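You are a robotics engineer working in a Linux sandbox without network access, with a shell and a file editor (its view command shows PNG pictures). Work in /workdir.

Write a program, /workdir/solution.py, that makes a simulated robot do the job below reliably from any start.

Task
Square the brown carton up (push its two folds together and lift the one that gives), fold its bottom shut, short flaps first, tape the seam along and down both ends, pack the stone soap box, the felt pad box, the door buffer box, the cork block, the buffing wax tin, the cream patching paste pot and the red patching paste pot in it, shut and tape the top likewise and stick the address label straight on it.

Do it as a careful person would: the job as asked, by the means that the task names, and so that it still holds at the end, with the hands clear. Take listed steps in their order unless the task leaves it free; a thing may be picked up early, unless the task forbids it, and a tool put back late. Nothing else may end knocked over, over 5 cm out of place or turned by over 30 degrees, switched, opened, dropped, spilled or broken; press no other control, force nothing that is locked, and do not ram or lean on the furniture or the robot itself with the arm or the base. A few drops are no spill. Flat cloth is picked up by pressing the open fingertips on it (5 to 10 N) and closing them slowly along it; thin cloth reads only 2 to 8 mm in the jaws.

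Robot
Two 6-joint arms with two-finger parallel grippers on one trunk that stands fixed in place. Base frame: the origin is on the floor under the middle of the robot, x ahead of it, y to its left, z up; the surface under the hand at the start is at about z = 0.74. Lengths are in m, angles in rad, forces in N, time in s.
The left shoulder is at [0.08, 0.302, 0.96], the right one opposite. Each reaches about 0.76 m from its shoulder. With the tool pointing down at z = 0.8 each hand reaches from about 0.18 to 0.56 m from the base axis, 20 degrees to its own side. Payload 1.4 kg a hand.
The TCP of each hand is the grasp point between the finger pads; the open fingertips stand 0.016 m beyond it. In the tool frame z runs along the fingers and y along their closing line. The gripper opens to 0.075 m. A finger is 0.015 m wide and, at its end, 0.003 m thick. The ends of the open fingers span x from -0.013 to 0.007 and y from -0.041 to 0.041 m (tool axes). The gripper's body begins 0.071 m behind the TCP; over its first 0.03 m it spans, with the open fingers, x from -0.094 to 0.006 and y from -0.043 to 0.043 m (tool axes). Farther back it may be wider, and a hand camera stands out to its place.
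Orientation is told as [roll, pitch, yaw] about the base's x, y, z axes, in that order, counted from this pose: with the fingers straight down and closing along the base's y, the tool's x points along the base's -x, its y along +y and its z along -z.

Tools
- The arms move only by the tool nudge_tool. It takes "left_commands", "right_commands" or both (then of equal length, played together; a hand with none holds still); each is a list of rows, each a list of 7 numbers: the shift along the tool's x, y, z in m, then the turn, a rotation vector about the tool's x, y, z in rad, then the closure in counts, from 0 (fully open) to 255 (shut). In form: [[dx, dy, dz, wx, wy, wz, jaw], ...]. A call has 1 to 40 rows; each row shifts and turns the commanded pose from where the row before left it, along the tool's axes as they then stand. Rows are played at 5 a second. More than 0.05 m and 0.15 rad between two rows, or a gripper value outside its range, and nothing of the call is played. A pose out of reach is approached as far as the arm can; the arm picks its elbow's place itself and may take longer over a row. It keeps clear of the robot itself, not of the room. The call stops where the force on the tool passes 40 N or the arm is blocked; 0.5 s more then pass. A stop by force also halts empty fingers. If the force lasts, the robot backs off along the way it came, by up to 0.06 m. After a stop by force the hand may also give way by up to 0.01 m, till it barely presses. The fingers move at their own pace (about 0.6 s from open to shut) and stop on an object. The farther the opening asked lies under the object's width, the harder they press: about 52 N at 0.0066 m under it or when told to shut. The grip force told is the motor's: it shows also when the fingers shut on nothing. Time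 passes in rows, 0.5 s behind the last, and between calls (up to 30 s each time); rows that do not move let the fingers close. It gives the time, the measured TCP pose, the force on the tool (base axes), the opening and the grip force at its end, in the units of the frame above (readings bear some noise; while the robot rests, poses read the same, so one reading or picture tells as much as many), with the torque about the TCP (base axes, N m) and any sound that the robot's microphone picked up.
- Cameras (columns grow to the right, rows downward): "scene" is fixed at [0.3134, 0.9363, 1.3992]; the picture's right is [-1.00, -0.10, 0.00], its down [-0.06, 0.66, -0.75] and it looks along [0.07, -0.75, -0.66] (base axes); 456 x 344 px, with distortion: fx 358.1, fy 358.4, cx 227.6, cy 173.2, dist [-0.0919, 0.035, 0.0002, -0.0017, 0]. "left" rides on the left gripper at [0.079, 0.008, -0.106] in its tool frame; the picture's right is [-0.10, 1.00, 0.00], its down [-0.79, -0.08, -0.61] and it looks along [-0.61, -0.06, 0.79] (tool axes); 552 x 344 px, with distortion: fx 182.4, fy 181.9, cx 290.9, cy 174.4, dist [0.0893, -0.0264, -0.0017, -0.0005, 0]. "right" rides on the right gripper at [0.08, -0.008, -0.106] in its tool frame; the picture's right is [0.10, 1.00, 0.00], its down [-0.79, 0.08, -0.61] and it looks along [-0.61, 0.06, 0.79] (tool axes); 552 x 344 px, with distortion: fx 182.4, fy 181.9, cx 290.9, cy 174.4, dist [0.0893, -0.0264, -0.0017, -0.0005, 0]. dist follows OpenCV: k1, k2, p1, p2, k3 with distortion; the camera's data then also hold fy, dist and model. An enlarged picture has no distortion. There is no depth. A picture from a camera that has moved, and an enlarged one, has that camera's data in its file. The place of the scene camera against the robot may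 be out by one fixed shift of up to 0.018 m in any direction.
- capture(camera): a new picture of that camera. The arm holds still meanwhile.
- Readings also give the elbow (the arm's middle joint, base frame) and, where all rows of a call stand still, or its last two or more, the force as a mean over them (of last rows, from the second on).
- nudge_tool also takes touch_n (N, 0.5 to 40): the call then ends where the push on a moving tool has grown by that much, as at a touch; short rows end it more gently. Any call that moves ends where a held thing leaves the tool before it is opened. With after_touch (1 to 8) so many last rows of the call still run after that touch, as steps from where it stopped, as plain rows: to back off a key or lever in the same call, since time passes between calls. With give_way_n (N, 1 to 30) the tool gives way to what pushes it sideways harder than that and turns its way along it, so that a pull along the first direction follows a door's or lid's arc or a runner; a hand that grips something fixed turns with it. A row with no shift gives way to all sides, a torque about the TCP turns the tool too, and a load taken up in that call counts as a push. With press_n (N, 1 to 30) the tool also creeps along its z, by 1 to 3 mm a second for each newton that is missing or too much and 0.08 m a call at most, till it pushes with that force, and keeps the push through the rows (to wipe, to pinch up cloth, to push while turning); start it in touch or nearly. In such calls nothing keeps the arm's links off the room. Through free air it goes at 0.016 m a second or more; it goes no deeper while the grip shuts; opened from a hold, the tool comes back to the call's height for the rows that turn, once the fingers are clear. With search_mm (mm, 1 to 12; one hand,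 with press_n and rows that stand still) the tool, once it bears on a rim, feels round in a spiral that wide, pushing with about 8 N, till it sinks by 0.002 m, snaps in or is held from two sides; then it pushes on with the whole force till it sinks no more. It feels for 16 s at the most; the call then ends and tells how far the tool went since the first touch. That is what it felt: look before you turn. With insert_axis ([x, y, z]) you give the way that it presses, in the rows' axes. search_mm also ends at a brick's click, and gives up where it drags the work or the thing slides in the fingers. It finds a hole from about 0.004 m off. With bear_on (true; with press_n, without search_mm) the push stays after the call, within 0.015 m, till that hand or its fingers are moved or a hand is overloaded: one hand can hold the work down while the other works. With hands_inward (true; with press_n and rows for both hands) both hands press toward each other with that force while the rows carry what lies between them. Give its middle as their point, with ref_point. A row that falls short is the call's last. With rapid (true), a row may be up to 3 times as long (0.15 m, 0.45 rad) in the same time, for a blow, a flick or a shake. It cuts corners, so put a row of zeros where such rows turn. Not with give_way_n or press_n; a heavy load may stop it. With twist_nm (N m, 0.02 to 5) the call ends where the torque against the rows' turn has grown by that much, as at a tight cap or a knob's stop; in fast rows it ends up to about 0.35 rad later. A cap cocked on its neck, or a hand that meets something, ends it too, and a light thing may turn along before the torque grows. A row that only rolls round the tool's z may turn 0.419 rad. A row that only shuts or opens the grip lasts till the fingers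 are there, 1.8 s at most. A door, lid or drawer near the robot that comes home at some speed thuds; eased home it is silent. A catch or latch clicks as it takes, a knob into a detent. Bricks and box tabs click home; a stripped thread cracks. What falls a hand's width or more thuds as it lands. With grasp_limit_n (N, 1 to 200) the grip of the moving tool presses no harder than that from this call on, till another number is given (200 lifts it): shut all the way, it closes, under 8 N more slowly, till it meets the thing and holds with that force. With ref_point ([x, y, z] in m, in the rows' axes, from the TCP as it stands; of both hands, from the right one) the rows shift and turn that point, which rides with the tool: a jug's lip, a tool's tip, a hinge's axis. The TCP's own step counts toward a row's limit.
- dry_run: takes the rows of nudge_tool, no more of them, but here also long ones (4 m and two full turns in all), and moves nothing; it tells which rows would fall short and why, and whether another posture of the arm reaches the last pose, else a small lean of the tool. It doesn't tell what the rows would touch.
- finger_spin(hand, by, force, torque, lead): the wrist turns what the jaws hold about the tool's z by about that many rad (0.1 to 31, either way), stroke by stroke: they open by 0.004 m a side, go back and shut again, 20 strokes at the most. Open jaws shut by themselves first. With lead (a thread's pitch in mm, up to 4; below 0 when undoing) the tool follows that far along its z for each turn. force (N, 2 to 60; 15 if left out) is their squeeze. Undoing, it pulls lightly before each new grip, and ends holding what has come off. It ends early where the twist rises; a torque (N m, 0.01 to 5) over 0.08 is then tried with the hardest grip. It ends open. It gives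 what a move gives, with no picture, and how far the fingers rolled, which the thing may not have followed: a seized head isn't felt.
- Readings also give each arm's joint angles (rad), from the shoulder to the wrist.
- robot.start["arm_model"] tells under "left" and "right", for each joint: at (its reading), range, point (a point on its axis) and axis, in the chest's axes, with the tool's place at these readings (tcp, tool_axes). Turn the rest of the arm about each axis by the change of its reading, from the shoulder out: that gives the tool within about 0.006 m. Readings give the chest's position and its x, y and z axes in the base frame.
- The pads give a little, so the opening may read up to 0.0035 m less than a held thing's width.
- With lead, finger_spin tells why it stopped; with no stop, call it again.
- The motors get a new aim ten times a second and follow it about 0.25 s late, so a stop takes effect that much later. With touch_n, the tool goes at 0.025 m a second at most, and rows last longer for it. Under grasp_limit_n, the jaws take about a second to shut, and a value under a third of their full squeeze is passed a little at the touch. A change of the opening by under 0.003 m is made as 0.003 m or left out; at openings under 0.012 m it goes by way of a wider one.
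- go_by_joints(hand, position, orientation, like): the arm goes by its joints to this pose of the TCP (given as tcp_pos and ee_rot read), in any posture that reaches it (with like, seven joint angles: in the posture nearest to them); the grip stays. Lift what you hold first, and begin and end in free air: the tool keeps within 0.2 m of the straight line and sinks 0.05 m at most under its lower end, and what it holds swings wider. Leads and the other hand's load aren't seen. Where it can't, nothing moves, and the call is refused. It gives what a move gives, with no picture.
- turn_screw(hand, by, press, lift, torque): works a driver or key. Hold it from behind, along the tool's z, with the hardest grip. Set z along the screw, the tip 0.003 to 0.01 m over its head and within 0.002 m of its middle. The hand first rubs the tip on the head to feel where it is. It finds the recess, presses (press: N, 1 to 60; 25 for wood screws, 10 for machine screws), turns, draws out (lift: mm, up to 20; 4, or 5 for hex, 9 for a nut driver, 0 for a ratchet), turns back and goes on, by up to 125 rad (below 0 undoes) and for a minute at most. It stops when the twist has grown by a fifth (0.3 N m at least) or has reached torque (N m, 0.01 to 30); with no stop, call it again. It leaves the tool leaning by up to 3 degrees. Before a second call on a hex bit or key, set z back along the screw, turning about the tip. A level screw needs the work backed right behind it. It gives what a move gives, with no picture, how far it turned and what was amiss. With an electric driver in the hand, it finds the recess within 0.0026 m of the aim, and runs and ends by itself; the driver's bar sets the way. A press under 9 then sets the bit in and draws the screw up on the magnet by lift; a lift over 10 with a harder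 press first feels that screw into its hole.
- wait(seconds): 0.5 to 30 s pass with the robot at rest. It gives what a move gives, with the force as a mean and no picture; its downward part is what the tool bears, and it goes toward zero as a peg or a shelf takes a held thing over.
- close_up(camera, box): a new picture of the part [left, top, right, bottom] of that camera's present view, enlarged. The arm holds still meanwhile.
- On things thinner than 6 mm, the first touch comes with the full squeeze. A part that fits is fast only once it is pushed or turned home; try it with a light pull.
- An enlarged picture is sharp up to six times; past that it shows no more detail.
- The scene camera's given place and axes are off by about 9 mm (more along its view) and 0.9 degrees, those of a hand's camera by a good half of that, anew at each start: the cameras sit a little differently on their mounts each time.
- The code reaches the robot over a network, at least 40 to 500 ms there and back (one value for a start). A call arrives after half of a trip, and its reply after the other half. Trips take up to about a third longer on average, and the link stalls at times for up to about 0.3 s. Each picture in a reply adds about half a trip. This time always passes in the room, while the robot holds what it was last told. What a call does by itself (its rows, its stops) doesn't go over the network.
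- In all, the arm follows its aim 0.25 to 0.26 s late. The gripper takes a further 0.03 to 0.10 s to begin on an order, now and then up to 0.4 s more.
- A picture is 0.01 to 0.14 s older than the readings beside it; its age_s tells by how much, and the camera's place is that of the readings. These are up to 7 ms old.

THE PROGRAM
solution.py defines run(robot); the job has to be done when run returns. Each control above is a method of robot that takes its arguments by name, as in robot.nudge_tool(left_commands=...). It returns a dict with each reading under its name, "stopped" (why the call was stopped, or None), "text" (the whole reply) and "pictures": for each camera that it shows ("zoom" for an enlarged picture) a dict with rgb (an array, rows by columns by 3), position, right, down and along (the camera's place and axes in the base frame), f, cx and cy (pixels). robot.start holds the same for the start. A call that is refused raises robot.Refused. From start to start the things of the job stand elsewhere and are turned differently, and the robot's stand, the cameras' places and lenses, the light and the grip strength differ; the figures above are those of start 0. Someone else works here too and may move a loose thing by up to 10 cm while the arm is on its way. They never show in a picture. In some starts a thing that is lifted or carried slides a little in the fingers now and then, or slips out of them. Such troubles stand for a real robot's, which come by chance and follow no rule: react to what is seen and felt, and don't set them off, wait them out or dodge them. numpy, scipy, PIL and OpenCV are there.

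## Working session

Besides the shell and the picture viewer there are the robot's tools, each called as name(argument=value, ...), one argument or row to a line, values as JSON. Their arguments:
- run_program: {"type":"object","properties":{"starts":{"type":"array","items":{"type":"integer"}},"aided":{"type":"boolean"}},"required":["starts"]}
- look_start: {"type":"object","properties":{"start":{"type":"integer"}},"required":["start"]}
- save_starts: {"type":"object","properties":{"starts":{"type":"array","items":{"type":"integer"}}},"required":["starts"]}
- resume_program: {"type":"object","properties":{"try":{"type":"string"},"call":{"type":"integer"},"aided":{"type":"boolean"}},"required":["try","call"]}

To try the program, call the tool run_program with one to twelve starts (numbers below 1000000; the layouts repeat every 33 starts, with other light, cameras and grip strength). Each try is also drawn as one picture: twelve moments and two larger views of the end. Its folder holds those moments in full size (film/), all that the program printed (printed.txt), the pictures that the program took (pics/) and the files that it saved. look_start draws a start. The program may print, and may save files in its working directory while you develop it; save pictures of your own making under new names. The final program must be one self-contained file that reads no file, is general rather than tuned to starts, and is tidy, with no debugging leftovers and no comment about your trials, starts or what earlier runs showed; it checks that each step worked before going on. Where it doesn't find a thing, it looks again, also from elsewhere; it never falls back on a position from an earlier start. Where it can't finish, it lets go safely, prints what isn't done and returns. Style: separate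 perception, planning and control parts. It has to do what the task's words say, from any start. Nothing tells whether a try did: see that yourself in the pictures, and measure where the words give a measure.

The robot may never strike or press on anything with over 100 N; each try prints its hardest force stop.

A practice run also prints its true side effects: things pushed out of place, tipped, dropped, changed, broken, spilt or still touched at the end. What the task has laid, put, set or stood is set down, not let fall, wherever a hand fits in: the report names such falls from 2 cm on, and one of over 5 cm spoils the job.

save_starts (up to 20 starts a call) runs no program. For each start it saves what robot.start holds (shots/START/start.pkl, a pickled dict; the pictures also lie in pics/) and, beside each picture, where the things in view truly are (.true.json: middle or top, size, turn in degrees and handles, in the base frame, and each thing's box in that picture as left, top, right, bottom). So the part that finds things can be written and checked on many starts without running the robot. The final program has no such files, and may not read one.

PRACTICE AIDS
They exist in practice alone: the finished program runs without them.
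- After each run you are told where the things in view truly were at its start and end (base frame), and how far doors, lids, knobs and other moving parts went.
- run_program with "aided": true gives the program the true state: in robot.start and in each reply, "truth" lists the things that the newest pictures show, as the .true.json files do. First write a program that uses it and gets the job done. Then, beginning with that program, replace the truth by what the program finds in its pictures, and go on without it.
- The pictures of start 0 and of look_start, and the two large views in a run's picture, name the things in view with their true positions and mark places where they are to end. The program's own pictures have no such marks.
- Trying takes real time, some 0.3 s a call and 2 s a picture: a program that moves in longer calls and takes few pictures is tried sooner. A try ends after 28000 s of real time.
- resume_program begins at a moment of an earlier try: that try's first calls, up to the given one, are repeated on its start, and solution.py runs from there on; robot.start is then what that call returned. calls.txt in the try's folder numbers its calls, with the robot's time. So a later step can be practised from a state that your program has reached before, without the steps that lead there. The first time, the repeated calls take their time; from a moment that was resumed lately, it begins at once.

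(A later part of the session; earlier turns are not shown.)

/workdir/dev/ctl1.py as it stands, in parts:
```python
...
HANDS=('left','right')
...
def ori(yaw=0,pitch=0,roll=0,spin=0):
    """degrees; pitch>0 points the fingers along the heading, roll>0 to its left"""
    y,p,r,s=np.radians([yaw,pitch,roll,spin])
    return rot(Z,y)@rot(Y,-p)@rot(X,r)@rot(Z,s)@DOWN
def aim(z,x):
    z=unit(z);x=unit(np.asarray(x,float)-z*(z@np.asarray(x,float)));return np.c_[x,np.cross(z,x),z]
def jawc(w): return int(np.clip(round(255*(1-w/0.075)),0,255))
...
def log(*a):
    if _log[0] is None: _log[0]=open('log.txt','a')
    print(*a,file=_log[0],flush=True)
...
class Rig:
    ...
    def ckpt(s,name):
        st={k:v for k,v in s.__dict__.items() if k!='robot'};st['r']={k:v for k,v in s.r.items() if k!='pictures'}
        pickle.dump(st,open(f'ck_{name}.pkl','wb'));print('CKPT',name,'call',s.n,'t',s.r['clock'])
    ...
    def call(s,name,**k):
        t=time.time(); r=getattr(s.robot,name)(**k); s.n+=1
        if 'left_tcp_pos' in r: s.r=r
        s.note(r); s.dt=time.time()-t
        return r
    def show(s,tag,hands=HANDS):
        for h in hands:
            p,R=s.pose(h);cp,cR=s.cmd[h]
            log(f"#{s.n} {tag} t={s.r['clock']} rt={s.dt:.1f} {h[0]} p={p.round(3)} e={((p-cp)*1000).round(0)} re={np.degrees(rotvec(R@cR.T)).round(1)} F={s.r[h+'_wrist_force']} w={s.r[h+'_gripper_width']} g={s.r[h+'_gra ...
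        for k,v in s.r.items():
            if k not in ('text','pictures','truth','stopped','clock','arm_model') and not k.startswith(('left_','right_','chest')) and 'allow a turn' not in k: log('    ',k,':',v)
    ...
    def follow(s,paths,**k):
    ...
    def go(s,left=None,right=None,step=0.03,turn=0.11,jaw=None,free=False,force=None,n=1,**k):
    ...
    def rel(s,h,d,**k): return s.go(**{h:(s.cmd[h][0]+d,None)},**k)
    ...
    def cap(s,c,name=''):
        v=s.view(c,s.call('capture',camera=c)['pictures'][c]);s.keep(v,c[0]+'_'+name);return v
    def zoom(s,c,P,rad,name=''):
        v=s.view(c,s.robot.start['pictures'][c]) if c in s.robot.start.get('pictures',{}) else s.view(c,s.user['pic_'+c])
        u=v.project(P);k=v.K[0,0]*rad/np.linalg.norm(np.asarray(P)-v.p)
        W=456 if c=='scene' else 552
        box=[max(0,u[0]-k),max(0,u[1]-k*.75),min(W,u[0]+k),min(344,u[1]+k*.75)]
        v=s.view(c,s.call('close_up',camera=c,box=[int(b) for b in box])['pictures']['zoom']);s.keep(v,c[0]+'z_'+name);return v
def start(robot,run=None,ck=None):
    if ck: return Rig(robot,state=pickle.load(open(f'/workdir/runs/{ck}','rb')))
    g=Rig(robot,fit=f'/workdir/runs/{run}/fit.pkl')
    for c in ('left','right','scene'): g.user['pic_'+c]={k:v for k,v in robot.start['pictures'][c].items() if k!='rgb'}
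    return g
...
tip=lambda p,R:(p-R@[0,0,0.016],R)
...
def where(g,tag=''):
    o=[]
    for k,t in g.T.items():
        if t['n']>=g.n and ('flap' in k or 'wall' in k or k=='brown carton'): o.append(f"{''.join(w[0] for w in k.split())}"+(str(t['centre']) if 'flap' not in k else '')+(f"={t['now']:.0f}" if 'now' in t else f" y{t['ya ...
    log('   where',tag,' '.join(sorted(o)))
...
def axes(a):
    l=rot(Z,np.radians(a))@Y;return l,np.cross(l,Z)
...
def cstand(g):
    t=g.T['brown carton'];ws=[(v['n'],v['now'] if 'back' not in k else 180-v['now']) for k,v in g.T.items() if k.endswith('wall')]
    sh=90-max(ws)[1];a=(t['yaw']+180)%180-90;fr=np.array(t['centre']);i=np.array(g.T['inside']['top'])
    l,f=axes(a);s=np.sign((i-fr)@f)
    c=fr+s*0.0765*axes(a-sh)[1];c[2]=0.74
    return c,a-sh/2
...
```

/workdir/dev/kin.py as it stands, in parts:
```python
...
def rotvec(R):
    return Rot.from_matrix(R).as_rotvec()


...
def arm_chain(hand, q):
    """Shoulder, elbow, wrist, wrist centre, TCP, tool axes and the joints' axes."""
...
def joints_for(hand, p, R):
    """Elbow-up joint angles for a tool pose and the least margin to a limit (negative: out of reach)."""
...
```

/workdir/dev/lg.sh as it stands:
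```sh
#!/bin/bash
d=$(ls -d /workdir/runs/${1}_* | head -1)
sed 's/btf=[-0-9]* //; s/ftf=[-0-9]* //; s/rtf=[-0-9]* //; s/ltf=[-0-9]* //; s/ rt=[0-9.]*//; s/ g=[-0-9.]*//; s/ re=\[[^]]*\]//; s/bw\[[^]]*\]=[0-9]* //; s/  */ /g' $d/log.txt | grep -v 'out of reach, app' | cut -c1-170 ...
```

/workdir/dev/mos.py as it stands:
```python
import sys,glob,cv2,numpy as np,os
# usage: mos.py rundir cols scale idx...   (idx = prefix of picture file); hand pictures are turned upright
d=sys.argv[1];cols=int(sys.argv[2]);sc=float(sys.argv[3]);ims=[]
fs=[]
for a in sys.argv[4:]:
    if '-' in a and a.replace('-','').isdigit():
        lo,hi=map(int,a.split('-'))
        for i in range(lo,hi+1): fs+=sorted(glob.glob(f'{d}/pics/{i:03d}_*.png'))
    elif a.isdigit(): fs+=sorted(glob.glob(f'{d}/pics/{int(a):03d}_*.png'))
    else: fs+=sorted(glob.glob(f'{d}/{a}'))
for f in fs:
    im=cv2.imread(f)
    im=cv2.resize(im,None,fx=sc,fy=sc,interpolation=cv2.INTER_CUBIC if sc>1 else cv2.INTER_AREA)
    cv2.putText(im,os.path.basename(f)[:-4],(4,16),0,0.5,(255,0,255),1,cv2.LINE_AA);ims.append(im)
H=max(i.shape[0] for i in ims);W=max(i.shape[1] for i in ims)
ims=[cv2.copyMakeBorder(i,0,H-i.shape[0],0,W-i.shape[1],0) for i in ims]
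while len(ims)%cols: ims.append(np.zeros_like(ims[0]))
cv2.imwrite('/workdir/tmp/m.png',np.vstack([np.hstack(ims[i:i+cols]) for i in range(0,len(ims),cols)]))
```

```bash
cd /workdir; cat >> dev/ctl1.py <<'EOF'
def travel(g,left=None,right=None,jaw=None,step=0.04,turn=0.13,**k):
    goals={h:v for h,v in (('left',left),('right',right)) if v is not None};paths={};n=2
    qs={h:(joints_for(h,*g.cmd[h])[0],joints_for(h,np.array(v[0],float),v[1])[0]) for h,v in goals.items()}
    for h,(q0,q1) in qs.items():
        P=[arm_chain(h,q0+(q1-q0)*t)[4:6] for t in np.linspace(0,1,11)]
        n=max(n,int(np.ceil(10*max(max(np.linalg.norm(b[0]-a[0])/step,np.linalg.norm(rotvec(b[1]@a[1].T))/turn) for a,b in zip(P,P[1:])))))
    for h,(q0,q1) in qs.items():
        p0,p1=g.cmd[h][0],np.array(goals[h][0],float)
        paths[h]=[(p0+(p1-p0)*t,arm_chain(h,q0+(q1-q0)*t)[5]) for t in list(np.arange(1,n+1)/n)+[1]]
        for i,(p,R) in enumerate(paths[h]):
            if joints_for(h,p,R)[1]<0.03: paths[h][i]=arm_chain(h,q0+(q1-q0)*min(1,(i+1)/n))[4:6]
        if jaw is not None: g.jaw[h]=jaw[h] if isinstance(jaw,dict) else jaw
    return g.follow(paths,**k)
def ramp(h,H,o,al,over=0.03,be=28,lift=0.0,skew=0):
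    """H hinge middle, o outward normal of the wall"""
    t=np.radians(al);e=Z*np.cos(t)-o*np.sin(t);n=Z*np.sin(t)+o*np.cos(t)
    b=np.cross(Z,o);sh=np.array([0.06,0.3*SIDE[h],0])-H;b=b*np.sign(b@sh)
    if al>90: be=np.interp(al,[90,140],[be,15])
    sl=np.radians(42.4-be)
    p=H+e*0.0755+(o*np.cos(sl)-Z*np.sin(sl))*over
    if al>78: p=H+e*(0.0755-min(over,0.03))+n*0.003
    for back in range(0,60,2):
        R=aim(-Z+o*np.tan(np.radians(be))-b*np.tan(np.radians(back)),o+b*np.tan(np.radians(skew)));P=(p+Z*lift-R@[-0.006,0,0.016],R)
        if joints_for(h,*P)[1]>0.1: break
    else: raise Exception(('unreachable',al,np.degrees(joints_for(h,*P)[0])))
    return P
EOF
cat > solution.py <<'EOF'
import sys; sys.path.insert(0,'/workdir/dev')
from ctl1 import *
def run(robot):
    g=start(robot,ck='023_start9/ck_short.pkl')
    c,a=cstand(g);log(c,a);l,f=axes(a);hz=0.9165
    for h in HANDS: g.rel(h,Z*0.03+l*SIDE[h]*0.03)
    travel(g,right=([0.36,-0.28,1.0],ori(20,35,0)),jaw=255)
    for s in (-1,1):
        o=f*s;H=np.r_[c[:2],hz]+o*0.0765;k=dict(over=0.055,skew=0 if s<0 else 20)
        travel(g,left=ramp('left',H,o,0,lift=0.06,**k),jaw=255)
        g.go(left=ramp('left',H,o,0,lift=0.02,**k));g.show('pre',['left']);where(g)
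        for al in (0,15,30,45,60,75):
            g.go(left=ramp('left',H,o,al,**k),step=0.01,force={'left':-Z*7});g.show(f'{al}',['left']);where(g)
            if al in(30,75): g.zoom('scene',np.r_[c[:2],0.95],0.16)
        g.go(left=ramp('left',H,o,30,lift=0.06,**k),force={'left':Z*0});where(g)
        c,a=cstand(g);log(c,a);l,f=axes(a)
    g.zoom('scene',np.r_[c[:2],0.95],0.16)
    g.ckpt('long')
EOF
cd dev; python3 -c "
from ctl1 import *
c=np.array([0.46,-0.022,0.74]);l,f=axes(25)
for s in (-1,1):
  o=f*s;H=np.r_[c[:2],0.9165]+o*0.0765
  for al,lift in ((0,.06),(0,0),(45,0),(75,0)):
    P=ramp('left',H,o,al,over=0.055,lift=lift,skew=0 if s<0 else 20);print(s,al,np.degrees(joints_for('left',*P)[0]).round(),P[1][:,2].round(2))
"
```

```text
-1 0 [37. 39. 46. 82. 55. 59.] [-0.21 -0.56 -0.8 ]
-1 0 [38. 45. 48. 82. 57. 59.] [-0.28 -0.47 -0.84]
-1 45 [32. 51. 44. 80. 56. 52.] [-0.24 -0.52 -0.82]
-1 75 [30. 58. 39. 82. 56. 50.] [-0.26 -0.49 -0.83]
1 0 [ 34.  44.  39.  64. 101. -99.] [ 0.55 -0.15 -0.82]
1 0 [ 36.  51.  38.  65. 107. -98.] [ 0.51 -0.   -0.86]
1 45 [ 43.  52.  40.  71. 113. -92.] [ 0.46  0.11 -0.88]
1 75 [ 46.  57.  39.  74. 116. -89.] [ 0.43  0.2  -0.88]
```

resume_program(
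  try="runs/023_start9",
  call=102,
  aided=true,
)

```text
start 9: the program ran to its end; ended at 211 s after 26 calls; force stops 0; side effects: carton back bottom is still touched; picture: runs/029_start9/film.png
truly, at the start (base frame, m): brown carton middle [0.498, -0.03, 0.742], turned -98.0 degrees; stone soap box middle [0.429, 0.272, 0.754], turned -140.0 degrees; brown carton inside top [0.454, -0.024, 0.818], turned -98.0 degrees; felt pad box middle [0.559, 0.254, 0.756], turned 136.0 degrees; door buffer box middle [0.51, 0.42, 0.752], turned 135.0 degrees; cork block middle [0.682, 0.232, 0.753], turned 36.0 degrees; buffing wax tin middle [0.374, 0.162, 0.755], turned 38.0 degrees; patching paste pot middle [0.417, 0.404, 0.76], turned 57.0 degrees; patching paste pot middle [0.702, 0.341, 0.76], turned -101.0 degrees; address label middle [0.611, -0.557, 0.815], turned -79.0 degrees; brown carton front bottom flap middle [0.41, -0.018, 0.742], turned to 0.0 degrees (shut 90.0, open 0.0); brown carton back bottom flap middle [0.389, -0.166, 0.751], turned to 0.0 degrees (shut 90.0, open 0.0); brown carton left bottom flap middle [0.419, 0.016, 0.748], turned to 0.0 degrees (shut 90.0, open 0.0); brown carton back wall middle [0.477, -0.179, 0.751], turned to 178.0 degrees (shut 90.0, open 0.0); brown carton left wall middle [0.503, 0.005, 0.748], turned to 2.0 degrees (shut 90.0, open 0.0); brown carton right wall middle [0.472, -0.214, 0.744], turned to 2.0 degrees (shut 90.0, open 0.0)
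truly, at the end (base frame, m): brown carton middle [0.535, -0.01, 0.837], turned -87.0 degrees; stone soap box middle [0.429, 0.272, 0.754], turned -140.0 degrees; brown carton inside top [0.561, -0.008, 0.921], turned -87.0 degrees; felt pad box middle [0.559, 0.254, 0.756], turned 136.0 degrees; door buffer box middle [0.51, 0.42, 0.752], turned 135.0 degrees; cork block middle [0.682, 0.232, 0.753], turned 36.0 degrees; buffing wax tin middle [0.375, 0.202, 0.755], turned 35.0 degrees; patching paste pot middle [0.417, 0.404, 0.76], turned 57.0 degrees; address label middle [0.611, -0.557, 0.815], turned -79.0 degrees; brown carton back bottom flap middle [0.588, -0.014, 1.007], turned to -1.4 degrees (shut 90.0, open 0.0); brown carton left bottom flap middle [0.538, 0.069, 0.939], turned to 51.8 degrees (shut 90.0, open 0.0); brown carton back wall middle [0.648, -0.011, 0.941], turned to 93.1 degrees (shut 90.0, open 0.0); brown carton right bottom flap middle [0.557, -0.088, 0.933], turned to 71.6 degrees (shut 90.0, open 0.0); brown carton front bottom flap middle [0.475, -0.013, 0.902], turned to 0.3 degrees (shut 90.0, open 0.0); brown carton left wall middle [0.585, 0.101, 0.889], turned to 86.9 degrees (shut 90.0, open 0.0); brown carton right wall middle [0.598, -0.122, 0.889], turned to 86.9 degrees (shut 90.0, open 0.0)
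truly, parts that move: brown carton front bottom flap turns from 90 (shut) to 0 (open) degrees: 0 at the start, -6 to 5.6 on the way, 0.3 at the end; brown carton back bottom flap turns from 90 (shut) to 0 (open) degrees: 0 at the start, -7.6 to 0.3 on the way, -1.4 at the end; brown carton left bottom flap turns from 90 (shut) to 0 (open) degrees: 0 at the start, 0 to 93.5 on the way, 51.8 at the end; brown carton back wall turns from 90 (shut) to 0 (open) degrees: 178 at the start, 89.1 to 178 on the way, 93.1 at the end; brown carton left wall turns from 90 (shut) to 0 (open) degrees: 2 at the start, 2 to 90.9 on the way, 86.9 at the end; brown carton right wall turns from 90 (shut) to 0 (open) degrees: 2 at the start, 2 to 90.9 on the way, 86.9 at the end; brown carton right bottom flap turns from 90 (shut) to 0 (open) degrees: 0 at the start, 0 to 137 on the way, 71.6 at the end; brown carton back top flap turns from 90 (shut) to 0 (open) degrees: 0.5 at the start, -0.8 to 6.2 on the way, 6.2 at the end
CKPT long call 128 t 210.4
```

```bash
cd /workdir; dev/lg.sh 029 60; python3 dev/mos.py runs/029_start9 3 1 'v/*.png'
```

```text
[ 0.4594 -0.0226 0.74 ] 22.5
 !! limit right 0 [0. 0. 0. 0.18 0. 0. ]
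 !! limit right 1 [0. 0. 0. 0.22 0. 0. ]
 !! limit right 2 [0. 0. 0. 0.22 0. 0. ]
 !! limit right 0 [0. 0. 0. 0.14 0. 0. ]
 !! limit right 1 [0. 0. 0. 0.08 0. 0. ]
 CLIPPED ['row 10 (row 10: joint 4 at its end (1 is at the shoulder); short by 0.016 m and 0.122 rad)']
#107 pre t=184.8 l p=[ 0.335 -0.068 1.012] e=[-3. -3. -2.] F=[4.9, -2.6, 2.1] w=0.0
 where bbf=-1 bc[0.378, -0.052, 0.866] y-71.0 t90 fbf=-1 lbf=52 lw[0.415, 0.075, 0.866]=87 rbf=72 rw[0.489, -0.136, 0.866]=87
#108 0 t=186.1 l p=[ 0.334 -0.067 1.001] e=[-5. -1. 7.] F=[0.8, 0.7, 14.4] w=0.0
 where bbf=-1 bc[0.377, -0.052, 0.866] y-71.0 t90 fbf=-2 lbf=52 lw[0.415, 0.075, 0.867]=87 rbf=72 rw[0.488, -0.136, 0.867]=87
#109 15 t=187.3 l p=[ 0.346 -0.062 1.002] e=[-11. -4. 11.] F=[-8.4, 2.0, 9.7] w=0.0
 where bbf=-1 bc[0.383, -0.051, 0.866] y-71.0 t90 fbf=1 lbf=52 lw[0.42, 0.077, 0.866]=87 rbf=72 rw[0.493, -0.135, 0.866]=87
#110 30 t=188.5 l p=[ 0.355 -0.059 1.003] e=[-18. -9. 19.] F=[-9.0, 1.8, 11.2] w=0.0
 where bbf=-1 bc[0.389, -0.049, 0.866] y-72.0 t90 fbf=3 lbf=52 lw[0.428, 0.079, 0.866]=89 rbf=72 rw[0.498, -0.133, 0.866]=89
#112 45 t=189.9 l p=[ 0.366 -0.057 1.003] e=[-22. -13. 31.] F=[-11.2, 1.1, 13.7] w=0.0
 where bbf=-1 bc[0.396, -0.049, 0.866] y-73.0 t90 fbf=6 lbf=52 lw[0.437, 0.081, 0.866]=91 rbf=72 rw[0.502, -0.133, 0.866]=91
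#113 60 t=191.2 l p=[ 0.372 -0.056 1.003] e=[-27. -16. 47.] F=[-10.8, 3.1, 18.9] w=0.0
 where bbf=-1 bc[0.401, -0.048, 0.865] y-73.0 t90 fbf=6 lbf=52 lw[0.442, 0.083, 0.865]=91 rbf=72 rw[0.507, -0.131, 0.865]=91
#114 75 t=192.4 l p=[ 0.38 -0.053 1.001] e=[-26. -16. 63.] F=[-9.6, 1.3, 22.0] w=0.0
 where bbf=-1 bc[0.409, -0.045, 0.863] y-73.0 t90 fbf=6 lbf=52 lw[0.45, 0.085, 0.863]=91 rbf=72 rw[0.515, -0.129, 0.863]=91
 where bbf=-1 bc[0.407, -0.043, 0.866] y-73.0 t90 fbf=1 lbf=52 lw[0.448, 0.086, 0.866]=90 rbf=72 rw[0.513, -0.128, 0.866]=90
[ 0.4803 -0.0211 0.74 ] 16.799999999999997
 !! limit left 0 [0. 0. 0. 0.03 0. 0. ]
#118 pre t=201.2 l p=[0.594 0.02 1.004] e=[-6. -4. -9.] F=[0.0, 0.2, 2.4] w=0.0
 where bbf=-1 bc[0.492, -0.004, 0.866] y-85.0 t90 fbf=1 lbf=52 lw[0.559, 0.113, 0.866]=89 rbf=72 rw[0.579, -0.11, 0.866]=89
#119 0 t=202.4 l p=[0.588 0.021 0.985] e=[-12. -2. -8.] F=[-3.2, 5.0, 8.1] w=0.0
 where bbf=-1 bc[0.492, -0.004, 0.866] y-85.0 t89 fbf=0 lbf=52 lw[0.559, 0.113, 0.867]=89 rbf=72 rw[0.578, -0.11, 0.867]=89
#120 15 t=203.6 l p=[0.566 0.021 0.984] e=[-16. 5. -7.] F=[1.9, 2.4, 11.5] w=0.0
 where bbf=-1 bc[0.481, -0.005, 0.866] y-85.0 t85 fbf=0 lbf=52 lw[0.548, 0.112, 0.873]=89 rbf=72 rw[0.567, -0.111, 0.873]=89
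#121 30 t=204.8 l p=[0.542 0.02 0.981] e=[-23. 10. -3.] F=[0.9, 2.7, 14.5] w=0.0
 where bbf=-1 bc[0.472, -0.006, 0.865] y-85.0 t79 fbf=-2 lbf=52 lw[0.537, 0.111, 0.88]=89 rbf=72 rw[0.557, -0.112, 0.88]=89
#123 45 t=206.2 l p=[0.52 0.018 0.975] e=[-30. 14. 2.] F=[-7.0, 7.9, 13.3] w=0.0
 where bbf=-1 bc[0.467, -0.006, 0.864] y-85.0 t74 fbf=-6 lbf=52 lw[0.531, 0.11, 0.886]=89 rbf=72 rw[0.55, -0.113, 0.886]=89
#124 60 t=207.4 l p=[0.511 0. 0.911] e=[-27. 0. -46.] F=[4.0, -3.4, 0.9] w=0.0
 where bbf=-2 bc[0.504, -0.021, 0.805] y-83.0 t28 fbf=0 lbf=52 lw[0.527, 0.092, 0.873]=88 rbf=72 rw[0.554, -0.13, 0.873]=88
#125 75 t=208.6 l p=[ 0.504 -0.007 0.889] e=[-27. -3. -50.] F=[-9.0, 10.0, -1.5] w=0.0
 where bbf=-2 bc[0.517, -0.022, 0.792] y-81.0 t22 fbf=0 lbf=52 lw[0.528, 0.089, 0.864]=87 rbf=72 rw[0.564, -0.132, 0.863]=87
 where bbf=-1 bc[0.535, -0.01, 0.837] y-87.0 t47 fbf=0 lbf=52 lw[0.585, 0.101, 0.889]=87 rbf=72 rw[0.598, -0.122, 0.889]=87
[ 0.4585 -0.0099 0.74 ] 1.4500000000000028
```

View /workdir/tmp/m.png

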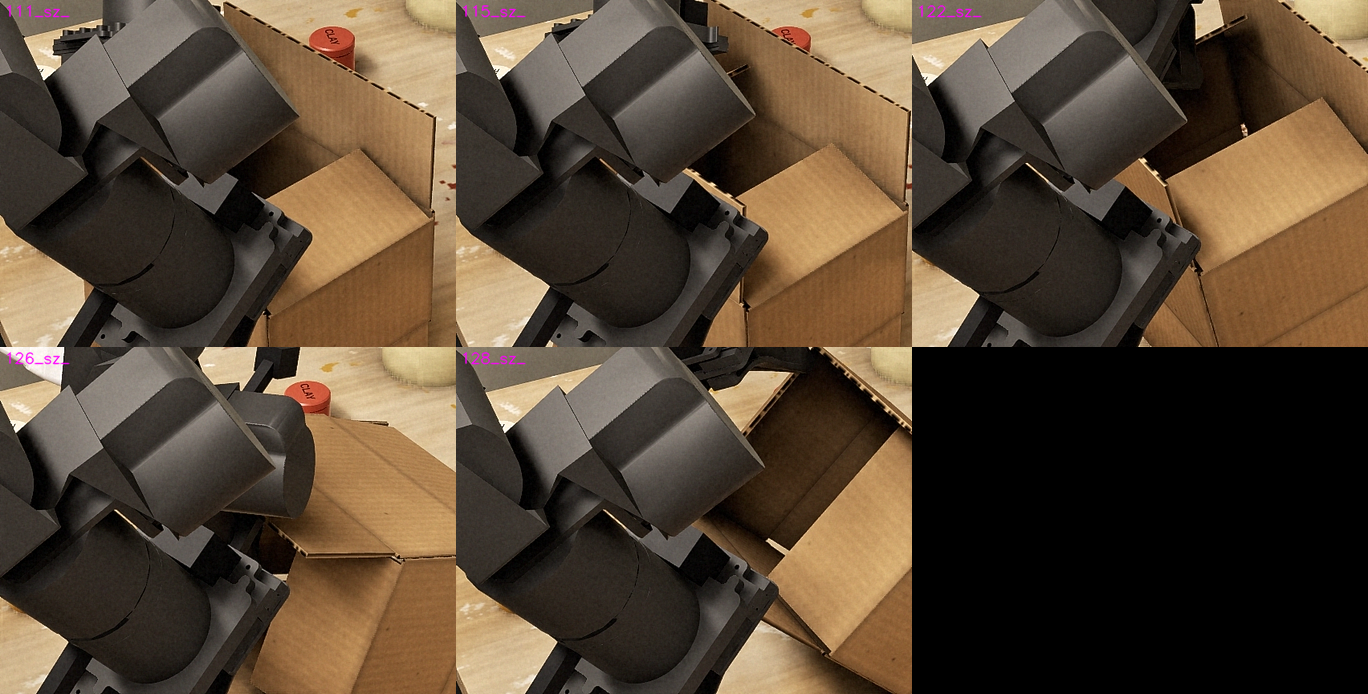

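```bash
cd /workdir; cat >> dev/ctl1.py <<'EOF'
def crease(h,H,o,f,w,d,out=0.0,df=-0.03):
    """jaws w wide, outer pad `out` off the wall, tips d below the hinge"""
    p=H+o*(0.002+out-w/2)-Z*d+f*df
    for back in range(0,60,2):
        P=tip(p,aim(-Z+f*np.tan(np.radians(back)),-f))
        if joints_for(h,*P)[1]>0.08: break
    return P
EOF
cat > solution.py <<'EOF'
import sys; sys.path.insert(0,'/workdir/dev')
from ctl1 import *
def run(robot):
    g=start(robot,ck='023_start9/ck_short.pkl')
    c,a=cstand(g);log(c,a);l,f=axes(a);hz=0.9125
    travel(g,left=([0.36,0.3,1.03],ori(-20,45,0)),right=([0.45,-0.12,1.04],ori(20,40,0)),jaw=255);where(g)
    c,a=cstand(g);log(c,a);l,f=axes(a)
    for s,trials in ((1,((0.04,0),(0.04,20),(0.022,0),(0.022,20))),(-1,((0.022,0),(0.022,0),(0.012,0),(0.0,0)))):
        o=l*s
        travel(g,right=crease('right',np.r_[c[:2],hz]+o*0.112,o,f,0.06,-0.11,0.015),jaw=jawc(0.06))
        for w,t in trials:
            H=np.r_[c[:2],hz]+o*0.112
            g.go(right=crease('right',H,o,f,0.06,-0.05,0.02),jaw=jawc(0.06))
            g.go(right=crease('right',H,o,f,0.06,0.0,0.008),step=0.015,force={'right':-Z*3})
            g.go(right=crease('right',H,o,f,0.06,0.025,0.004),step=0.015,force={'right':-Z*4});g.show('down',['right']);where(g)
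            g.go(right=crease('right',H,o,f,w+0.003,0.025,0.0),n=5,jaw=jawc(w),grasp_limit_n=30);g.show(f'w{w}',['right']);where(g)
            g.cap('right');where(g,'cap')
            if t: g.call('wait',seconds=t);where(g,'held')
            g.go(right=crease('right',H,o,f,0.06,0.025,0.008),n=3,jaw=jawc(0.06),force={'right':Z*0})
            g.go(right=crease('right',H,o,f,0.06,-0.06,0.012));g.cap('right');where(g,'REST')
            c,a=cstand(g);l,f=axes(a);o=l*s
        travel(g,right=crease('right',H,o,f,0.06,-0.11,0.015))
    g.zoom('scene',np.r_[c[:2],0.95],0.16)
    g.ckpt('creased')
EOF
```

```text
(no output)
```

resume_program(
  try="runs/023_start9",
  call=102,
  aided=true,
)

```text
start 9: the program ran to its end; ended at 300 s after 72 calls; force stops 0; side effects: none; picture: runs/030_start9/film.png
truly, at the start (base frame, m): brown carton middle [0.498, -0.03, 0.742], turned -98.0 degrees; stone soap box middle [0.429, 0.272, 0.754], turned -140.0 degrees; brown carton inside top [0.454, -0.024, 0.818], turned -98.0 degrees; felt pad box middle [0.559, 0.254, 0.756], turned 136.0 degrees; door buffer box middle [0.51, 0.42, 0.752], turned 135.0 degrees; cork block middle [0.682, 0.232, 0.753], turned 36.0 degrees; buffing wax tin middle [0.374, 0.162, 0.755], turned 38.0 degrees; patching paste pot middle [0.417, 0.404, 0.76], turned 57.0 degrees; patching paste pot middle [0.702, 0.341, 0.76], turned -101.0 degrees; address label middle [0.611, -0.557, 0.815], turned -79.0 degrees; brown carton front bottom flap middle [0.41, -0.018, 0.742], turned to 0.0 degrees (shut 90.0, open 0.0); brown carton back bottom flap middle [0.389, -0.166, 0.751], turned to 0.0 degrees (shut 90.0, open 0.0); brown carton left bottom flap middle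 [0.419, 0.016, 0.748], turned to 0.0 degrees (shut 90.0, open 0.0); brown carton back wall middle [0.477, -0.179, 0.751], turned to 178.0 degrees (shut 90.0, open 0.0); brown carton left wall middle [0.503, 0.005, 0.748], turned to 2.0 degrees (shut 90.0, open 0.0); brown carton right wall middle [0.472, -0.214, 0.744], turned to 2.0 degrees (shut 90.0, open 0.0)
truly, at the end (base frame, m): brown carton middle [0.416, -0.121, 0.866], turned -59.0 degrees; stone soap box middle [0.429, 0.272, 0.754], turned -140.0 degrees; brown carton inside top [0.482, -0.081, 0.911], turned -59.0 degrees; felt pad box middle [0.559, 0.254, 0.756], turned 136.0 degrees; door buffer box middle [0.51, 0.42, 0.752], turned 135.0 degrees; cork block middle [0.682, 0.232, 0.753], turned 36.0 degrees; buffing wax tin middle [0.375, 0.202, 0.755], turned 35.0 degrees; patching paste pot middle [0.417, 0.404, 0.76], turned 57.0 degrees; address label middle [0.611, -0.557, 0.815], turned -79.0 degrees; brown carton front bottom flap middle [0.415, -0.121, 0.955], turned to -1.3 degrees (shut 90.0, open 0.0); brown carton right bottom flap middle [0.523, -0.146, 0.91], turned to 95.6 degrees (shut 90.0, open 0.0); brown carton right wall middle [0.541, -0.179, 0.866], turned to 87.4 degrees (shut 90.0, open 0.0); brown carton back bottom flap middle [0.551, -0.046, 0.955], turned to -1.2 degrees (shut 90.0, open 0.0); brown carton left bottom flap middle [0.444, -0.021, 0.909], turned to 95.6 degrees (shut 90.0, open 0.0); brown carton back wall middle [0.551, -0.047, 0.866], turned to 92.6 degrees (shut 90.0, open 0.0); brown carton right top flap middle [0.541, -0.18, 0.782], turned to -0.0 degrees (shut 90.0, open 0.0)
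truly, parts that move: brown carton front bottom flap turns from 90 (shut) to 0 (open) degrees: 0 at the start, -1.5 to 0 on the way, -1.3 at the end; brown carton back bottom flap turns from 90 (shut) to 0 (open) degrees: 0 at the start, -1.5 to 0 on the way, -1.2 at the end; brown carton left bottom flap turns from 90 (shut) to 0 (open) degrees: 0 at the start, 0 to 158 on the way, 95.6 at the end; brown carton back wall turns from 90 (shut) to 0 (open) degrees: 178 at the start, 92.3 to 178 on the way, 92.6 at the end; brown carton left wall turns from 90 (shut) to 0 (open) degrees: 2 at the start, 2 to 87.7 on the way, 87.2 at the end; brown carton right wall turns from 90 (shut) to 0 (open) degrees: 2 at the start, 2 to 87.6 on the way, 87.4 at the end; brown carton right bottom flap turns from 90 (shut) to 0 (open) degrees: 74.3 at the start, 72.1 to 161.3 on the way, 95.6 at the end; brown carton right top flap turns from 90 (shut) to 0 (open) degrees: 0 at the start, 0 to 0 on the way, -0 at the end
CKPT creased call 174 t 300.2
```

```bash
cd /workdir; dev/lg.sh 030 70; python3 dev/mos.py runs/030_start9 5 0.7 'v/*.png'
```

```text
[ 0.4594 -0.0226 0.74 ] 22.5
 !! limit right 0 [0. 0. 0. 0.06 0. 0. ]
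 where bbf=-2 bc[0.388, -0.05, 0.866] y-66.0 t90 fbf=-1 lbf=52 rbf=74 rw[0.506, -0.124, 0.866]=87
[ 0.4594 -0.0226 0.74 ] 22.5
#107 down t=183.6 r p=[0.385 0.046 0.901] e=[-11. 0. -3.] F=[-7.7, -4.7, 1.1] w=0.0598
 where bbf=-1 bc[0.388, -0.051, 0.866] y-66.0 t90 fbf=-2 lbf=122 lw[0.414, 0.079, 0.866]=87
 STOPPED stopped in row 6 (right hand): the held thing left the tool; the commanded pose is now the measured one
#108 w0.04 t=185.7 r p=[0.381 0.047 0.892] e=[-1. -1. -3.] F=[2.2, 1.5, 1.4] w=0.0398 STOP=stopped in row 6 (right hand): the held thing left the tool; the commanded pose
 stopped in row 6 (right hand) : the held thing left the tool; the commanded pose is now the measured one
 where bbf=-1 bc[0.393, -0.059, 0.866] y-65.0 t90 fbf=-1 lbf=138 lw[0.417, 0.072, 0.866]=88
 where cap bbf=-1 bc[0.393, -0.059, 0.866] y-65.0 t90 fbf=-1 lbf=138 lw[0.417, 0.072, 0.866]=88
 where REST bbf=-1 bc[0.393, -0.05, 0.866] y-67.0 t90 fbf=-2 lbf=74 lw[0.42, 0.081, 0.866]=88 rbf=72
#115 down t=192.6 r p=[0.397 0.048 0.899] e=[-5. 2. -4.] F=[-1.9, -0.9, 3.7] w=0.06
 where bc[0.392, -0.053, 0.866] y-66.0 t90 fbf=-1 lbf=123 lw[0.419, 0.077, 0.866]=87
#116 w0.04 t=194.4 r p=[0.395 0.052 0.899] e=[-5. 1. -4.] F=[-8.5, -8.8, 0.3] w=0.0393
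 where bc[0.396, -0.06, 0.866] y-66.0 t90 fbf=-1 lbf=136 lw[0.422, 0.07, 0.866]=87
 where cap bc[0.396, -0.06, 0.866] y-66.0 t90 fbf=-1 lbf=136 lw[0.422, 0.07, 0.866]=87
 where held bc[0.396, -0.06, 0.866] y-66.0 t90 fbf=-1 lbf=136 lw[0.422, 0.07, 0.866]=87
 where REST bbf=-1 bc[0.394, -0.054, 0.866] y-67.0 t90 fbf=-1 lbf=97 lw[0.423, 0.076, 0.866]=87 rbf=72
#124 down t=222.1 r p=[0.397 0.043 0.899] e=[-6. 0. -4.] F=[-0.6, 0.8, 4.5] w=0.0605
 where bc[0.394, -0.056, 0.866] y-67.0 t90 fbf=-1 lbf=123 lw[0.423, 0.073, 0.866]=87
 STOPPED stopped in row 6 (right hand): the held thing left the tool; the commanded pose is now the measured one
#125 w0.022 t=224.9 r p=[0.394 0.049 0.895] e=[-1. -1. -3.] F=[-0.8, 0.3, 0.3] w=0.0219 STOP=stopped in row 6 (right hand): the held thing left the tool; the commanded po
 stopped in row 6 (right hand) : the held thing left the tool; the commanded pose is now the measured one
 where bc[0.401, -0.069, 0.866] y-66.0 t90 fbf=-1 lbf=154 lw[0.428, 0.061, 0.866]=87
 where cap bc[0.401, -0.069, 0.866] y-66.0 t90 fbf=-1 lbf=154 lw[0.428, 0.061, 0.866]=87
 where REST bbf=-1 bc[0.398, -0.063, 0.866] y-68.0 t90 fbf=-1 lbf=105 lw[0.429, 0.067, 0.866]=87 rbf=72
#132 down t=232.3 r p=[0.408 0.037 0.901] e=[-1. 4. -2.] F=[-5.2, -3.5, 2.0] w=0.0598
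 where bc[0.399, -0.065, 0.866] y-68.0 t90 fbf=-1 lbf=122 lw[0.429, 0.064, 0.866]=87
#133 w0.022 t=234.2 r p=[0.402 0.042 0.893] e=[ -2. -4. -10.] F=[6.3, 5.0, 3.1] w=0.0205
 where bc[0.405, -0.079, 0.866] y-67.0 t90 fbf=-1 lbf=158 lw[0.434, 0.05, 0.866]=87
 where cap bc[0.405, -0.079, 0.866] y-67.0 t90 fbf=-1 lbf=158 lw[0.434, 0.05, 0.866]=87
 where held bc[0.404, -0.079, 0.866] y-67.0 t90 fbf=-1 lbf=158 lw[0.434, 0.05, 0.866]=87
 where REST bbf=-1 bc[0.402, -0.072, 0.866] y-69.0 t90 fbf=-1 lbf=114 lw[0.435, 0.057, 0.866]=87 rbf=72
#143 down t=265.4 r p=[ 0.474 -0.139 0.9 ] e=[-2. 2. -4.] F=[-1.7, 0.0, 4.4] w=0.06
 where bc[0.402, -0.071, 0.866] y-69.0 t90 fbf=-1 rbf=127 rw[0.514, -0.152, 0.866]=87
 STOPPED stopped in row 6 (right hand): the held thing left the tool; the commanded pose is now the measured one
#144 w0.022 t=268.1 r p=[ 0.477 -0.15 0.896] e=[-1. -0. -2.] F=[1.6, 1.4, 2.0] w=0.0212 STOP=stopped in row 6 (right hand): the held thing left the tool; the commanded po
 stopped in row 6 (right hand) : the held thing left the tool; the commanded pose is now the measured one
 where bc[0.402, -0.075, 0.866] y-68.0 t90 fbf=-1 rbf=152 rw[0.516, -0.153, 0.866]=87
 where cap bbf=-1 bc[0.402, -0.075, 0.866] y-68.0 t90 fbf=-1 lbf=96 rbf=152 rw[0.516, -0.153, 0.866]=87
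 where REST bbf=-1 bc[0.404, -0.082, 0.866] y-66.0 t90 fbf=-1 lbf=96 rbf=94 rw[0.521, -0.157, 0.866]=87
#151 down t=275.1 r p=[ 0.48 -0.149 0.897] e=[-1. -2. -7.] F=[-3.1, -2.9, 3.7] w=0.0603
 where bbf=-1 bc[0.404, -0.082, 0.866] y-66.0 t90 fbf=-1 lbf=96 rbf=131 rw[0.52, -0.157, 0.866]=88
 STOPPED stopped in row 6 (right hand): the held thing left the tool; the commanded pose is now the measured one
#152 w0.022 t=277.8 r p=[ 0.484 -0.16 0.895] e=[-1. -0. -2.] F=[-2.8, -1.2, -1.0] w=0.0214 STOP=stopped in row 6 (right hand): the held thing left the tool; the commanded
 stopped in row 6 (right hand) : the held thing left the tool; the commanded pose is now the measured one
 where bbf=-1 bc[0.405, -0.088, 0.866] y-65.0 t90 fbf=-1 lbf=96 rbf=153 rw[0.523, -0.16, 0.866]=87
 where cap bbf=-1 bc[0.405, -0.088, 0.866] y-65.0 t90 fbf=-1 lbf=96 rbf=153 rw[0.523, -0.16, 0.866]=87
 where REST bbf=-1 bc[0.407, -0.093, 0.866] y-64.0 t90 fbf=-1 lbf=96 rbf=95 rw[0.527, -0.163, 0.866]=87
#159 down t=285.0 r p=[ 0.486 -0.157 0.897] e=[-0. -2. -6.] F=[-10.8, -4.2, -0.7] w=0.0605
 where bbf=-1 bc[0.407, -0.093, 0.866] y-64.0 t90 fbf=-1 lbf=96 rbf=130 rw[0.526, -0.163, 0.866]=87
#160 w0.012 t=286.8 r p=[ 0.493 -0.172 0.897] e=[-1. 0. -6.] F=[-12.2, -2.6, 0.4] w=0.0232
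 where bbf=-1 bc[0.41, -0.102, 0.866] y-63.0 t90 fbf=-1 lbf=96 rbf=151 rw[0.531, -0.17, 0.866]=87
 where cap bbf=-1 bc[0.41, -0.101, 0.866] y-63.0 t90 fbf=-1 lbf=96 rbf=156 rw[0.53, -0.169, 0.866]=87
 where REST bbf=-1 bc[0.412, -0.105, 0.866] y-62.0 t90 fbf=-1 lbf=96 rbf=89 rw[0.534, -0.17, 0.866]=87
#167 down t=293.9 r p=[ 0.495 -0.166 0.901] e=[ 1. -1. -2.] F=[-6.4, -2.5, 0.3] w=0.0603
 where bbf=-1 bc[0.412, -0.105, 0.866] y-62.0 t90 fbf=-1 rbf=127 rw[0.534, -0.17, 0.866]=87
#168 w0.0 t=295.8 r p=[ 0.501 -0.184 0.892] e=[ -3. 3. -12.] F=[10.8, 4.1, 5.0] w=0.017
 where bbf=-1 bc[0.415, -0.113, 0.866] y-61.0 t90 fbf=-1 rbf=161 rw[0.538, -0.176, 0.866]=87
 where cap bbf=-1 bc[0.415, -0.113, 0.866] y-61.0 t90 fbf=-1 lbf=96 rbf=161 rw[0.538, -0.176, 0.866]=87
 where REST bbf=-1 bc[0.416, -0.121, 0.866] y-59.0 t90 fbf=-1 lbf=96 rbf=96 rw[0.541, -0.179, 0.866]=87
```

View /workdir/tmp/m.png

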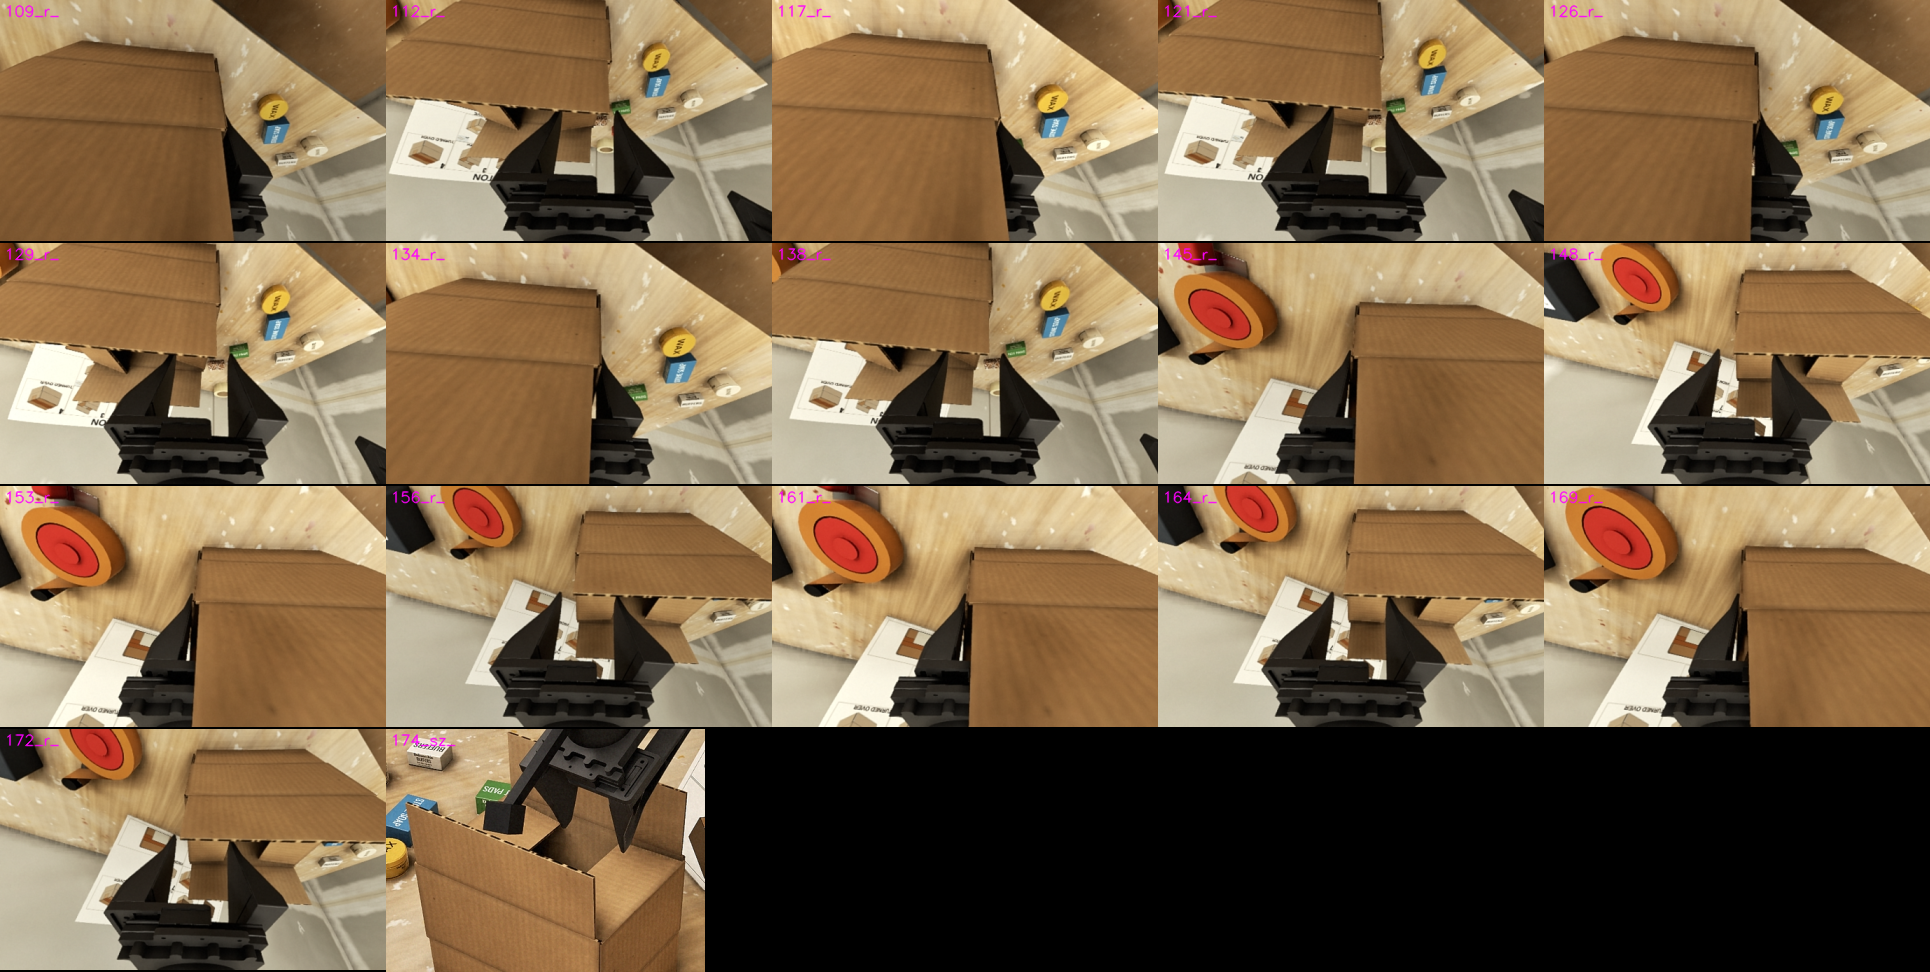

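```bash
cd /workdir; cat >> dev/ctl1.py <<'EOF'
def lpinch(c,a,hz,s,al,psi,back=0.0,at=0.085,r=0.055,end=1):
    l,f=axes(a);o=f*s;t=np.radians(al);ps=np.radians(psi);l=l*end
    e=Z*np.cos(t)-o*np.sin(t);z=-(e*np.cos(ps)+l*np.sin(ps))
    return np.r_[c[:2],hz]+o*0.0765+l*at+e*r-z*back,aim(z,l*np.cos(ps)-e*np.sin(ps))
EOF
cd dev; python3 -c "
from ctl1 import *
for c,a in (((0.45,0),30),((0.45,-0.04),30),((0.47,-0.06),25),((0.45,-0.02),15),((0.42,-0.03),25)):
 for hz in (0.9165,0.8445):
  for psi in (45,60,75):
   print(c,a,hz,psi,[[round(float(joints_for('left',*lpinch(c,a,hz,s,al,psi,b))[1]),2) for al,b in ((0,.05),(0,0),(40,0),(75,0),(50,.05))] for s in (-1,1)])
"
```

```text
(0.45, 0) 30 0.9165 45 [[0.98, 1.0, 0.6, 0.15, 0.44], [0.82, 0.97, 0.8, 0.41, 0.59]]
(0.45, 0) 30 0.9165 60 [[0.68, 0.71, 0.57, 0.21, 0.37], [0.78, 0.85, 0.62, 0.2, 0.38]]
(0.45, 0) 30 0.9165 75 [[0.36, 0.45, 0.58, 0.32, 0.44], [0.59, 0.7, 0.49, 0.03, 0.26]]
(0.45, 0) 30 0.8445 45 [[0.77, 0.79, 0.6, 0.15, 0.44], [0.99, 1.03, 0.66, 0.06, 0.43]]
(0.45, 0) 30 0.8445 60 [[0.45, 0.53, 0.57, 0.21, 0.37], [0.78, 0.85, 0.5, -0.18, 0.25]]
(0.45, 0) 30 0.8445 75 [[0.18, 0.31, 0.48, 0.05, 0.44], [0.59, 0.7, 0.31, -0.35, 0.07]]
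(0.45, -0.04) 30 0.9165 45 [[1.02, 1.09, 0.64, 0.16, 0.46], [0.87, 1.0, 0.9, 0.48, 0.69]]
(0.45, -0.04) 30 0.9165 60 [[0.74, 0.79, 0.66, 0.3, 0.44], [0.87, 0.93, 0.7, 0.26, 0.46]]
(0.45, -0.04) 30 0.9165 75 [[0.42, 0.53, 0.63, 0.31, 0.54], [0.71, 0.8, 0.55, 0.08, 0.32]]
(0.45, -0.04) 30 0.8445 45 [[0.85, 0.89, 0.64, 0.16, 0.46], [1.06, 1.09, 0.77, 0.17, 0.54]]
(0.45, -0.04) 30 0.8445 60 [[0.52, 0.62, 0.66, 0.3, 0.44], [0.87, 0.93, 0.59, -0.07, 0.34]]
(0.45, -0.04) 30 0.8445 75 [[0.25, 0.41, 0.46, 0.05, 0.4], [0.64, 0.77, 0.33, -0.25, 0.09]]
(0.47, -0.06) 25 0.9165 45 [[0.99, 1.13, 0.61, 0.15, 0.44], [0.77, 0.79, 1.03, 0.49, 0.77]]
(0.47, -0.06) 25 0.9165 60 [[0.85, 0.9, 0.59, 0.24, 0.39], [0.81, 0.87, 0.83, 0.31, 0.57]]
(0.47, -0.06) 25 0.9165 75 [[0.53, 0.65, 0.67, 0.44, 0.48], [0.64, 0.73, 0.71, 0.17, 0.47]]
(0.47, -0.06) 25 0.8445 45 [[0.97, 1.02, 0.61, 0.15, 0.44], [1.01, 1.04, 0.89, 0.22, 0.64]]
(0.47, -0.06) 25 0.8445 60 [[0.65, 0.74, 0.59, 0.24, 0.39], [0.81, 0.87, 0.73, 0.02, 0.47]]
(0.47, -0.06) 25 0.8445 75 [[0.38, 0.53, 0.59, 0.22, 0.48], [0.64, 0.73, 0.43, -0.12, 0.21]]
(0.45, -0.02) 15 0.9165 45 [[0.83, 1.02, 0.38, -0.82, -0.18], [0.55, 0.7, 0.91, 0.37, 0.63]]
(0.45, -0.02) 15 0.9165 60 [[0.76, 0.84, 0.4, 0.1, 0.29], [0.62, 0.67, 0.78, 0.25, 0.52]]
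(0.45, -0.02) 15 0.9165 75 [[0.55, 0.59, 0.36, 0.18, 0.2], [0.38, 0.48, 0.7, 0.15, 0.49]]
(0.45, -0.02) 15 0.8445 45 [[0.91, 0.9, 0.54, -0.68, 0.08], [0.83, 0.9, 0.77, 0.03, 0.48]]
(0.45, -0.02) 15 0.8445 60 [[0.64, 0.67, 0.4, 0.1, 0.29], [0.62, 0.67, 0.67, -0.1, 0.4]]
(0.45, -0.02) 15 0.8445 75 [[0.39, 0.46, 0.36, 0.18, 0.2], [0.38, 0.48, 0.52, -0.17, 0.33]]
(0.42, -0.03) 25 0.9165 45 [[0.98, 0.98, 0.6, 0.15, 0.44], [0.81, 0.97, 0.79, 0.4, 0.57]]
(0.42, -0.03) 25 0.9165 60 [[0.67, 0.7, 0.57, 0.21, 0.36], [0.78, 0.85, 0.6, 0.19, 0.37]]
(0.42, -0.03) 25 0.9165 75 [[0.35, 0.44, 0.57, 0.31, 0.43], [0.59, 0.69, 0.48, 0.02, 0.25]]
(0.42, -0.03) 25 0.8445 45 [[0.76, 0.78, 0.6, 0.15, 0.44], [0.99, 1.03, 0.64, 0.05, 0.41]]
(0.42, -0.03) 25 0.8445 60 [[0.44, 0.51, 0.57, 0.21, 0.36], [0.78, 0.85, 0.48, -0.2, 0.23]]
(0.42, -0.03) 25 0.8445 75 [[0.17, 0.3, 0.48, 0.04, 0.43], [0.59, 0.69, 0.31, -0.36, 0.06]]
```

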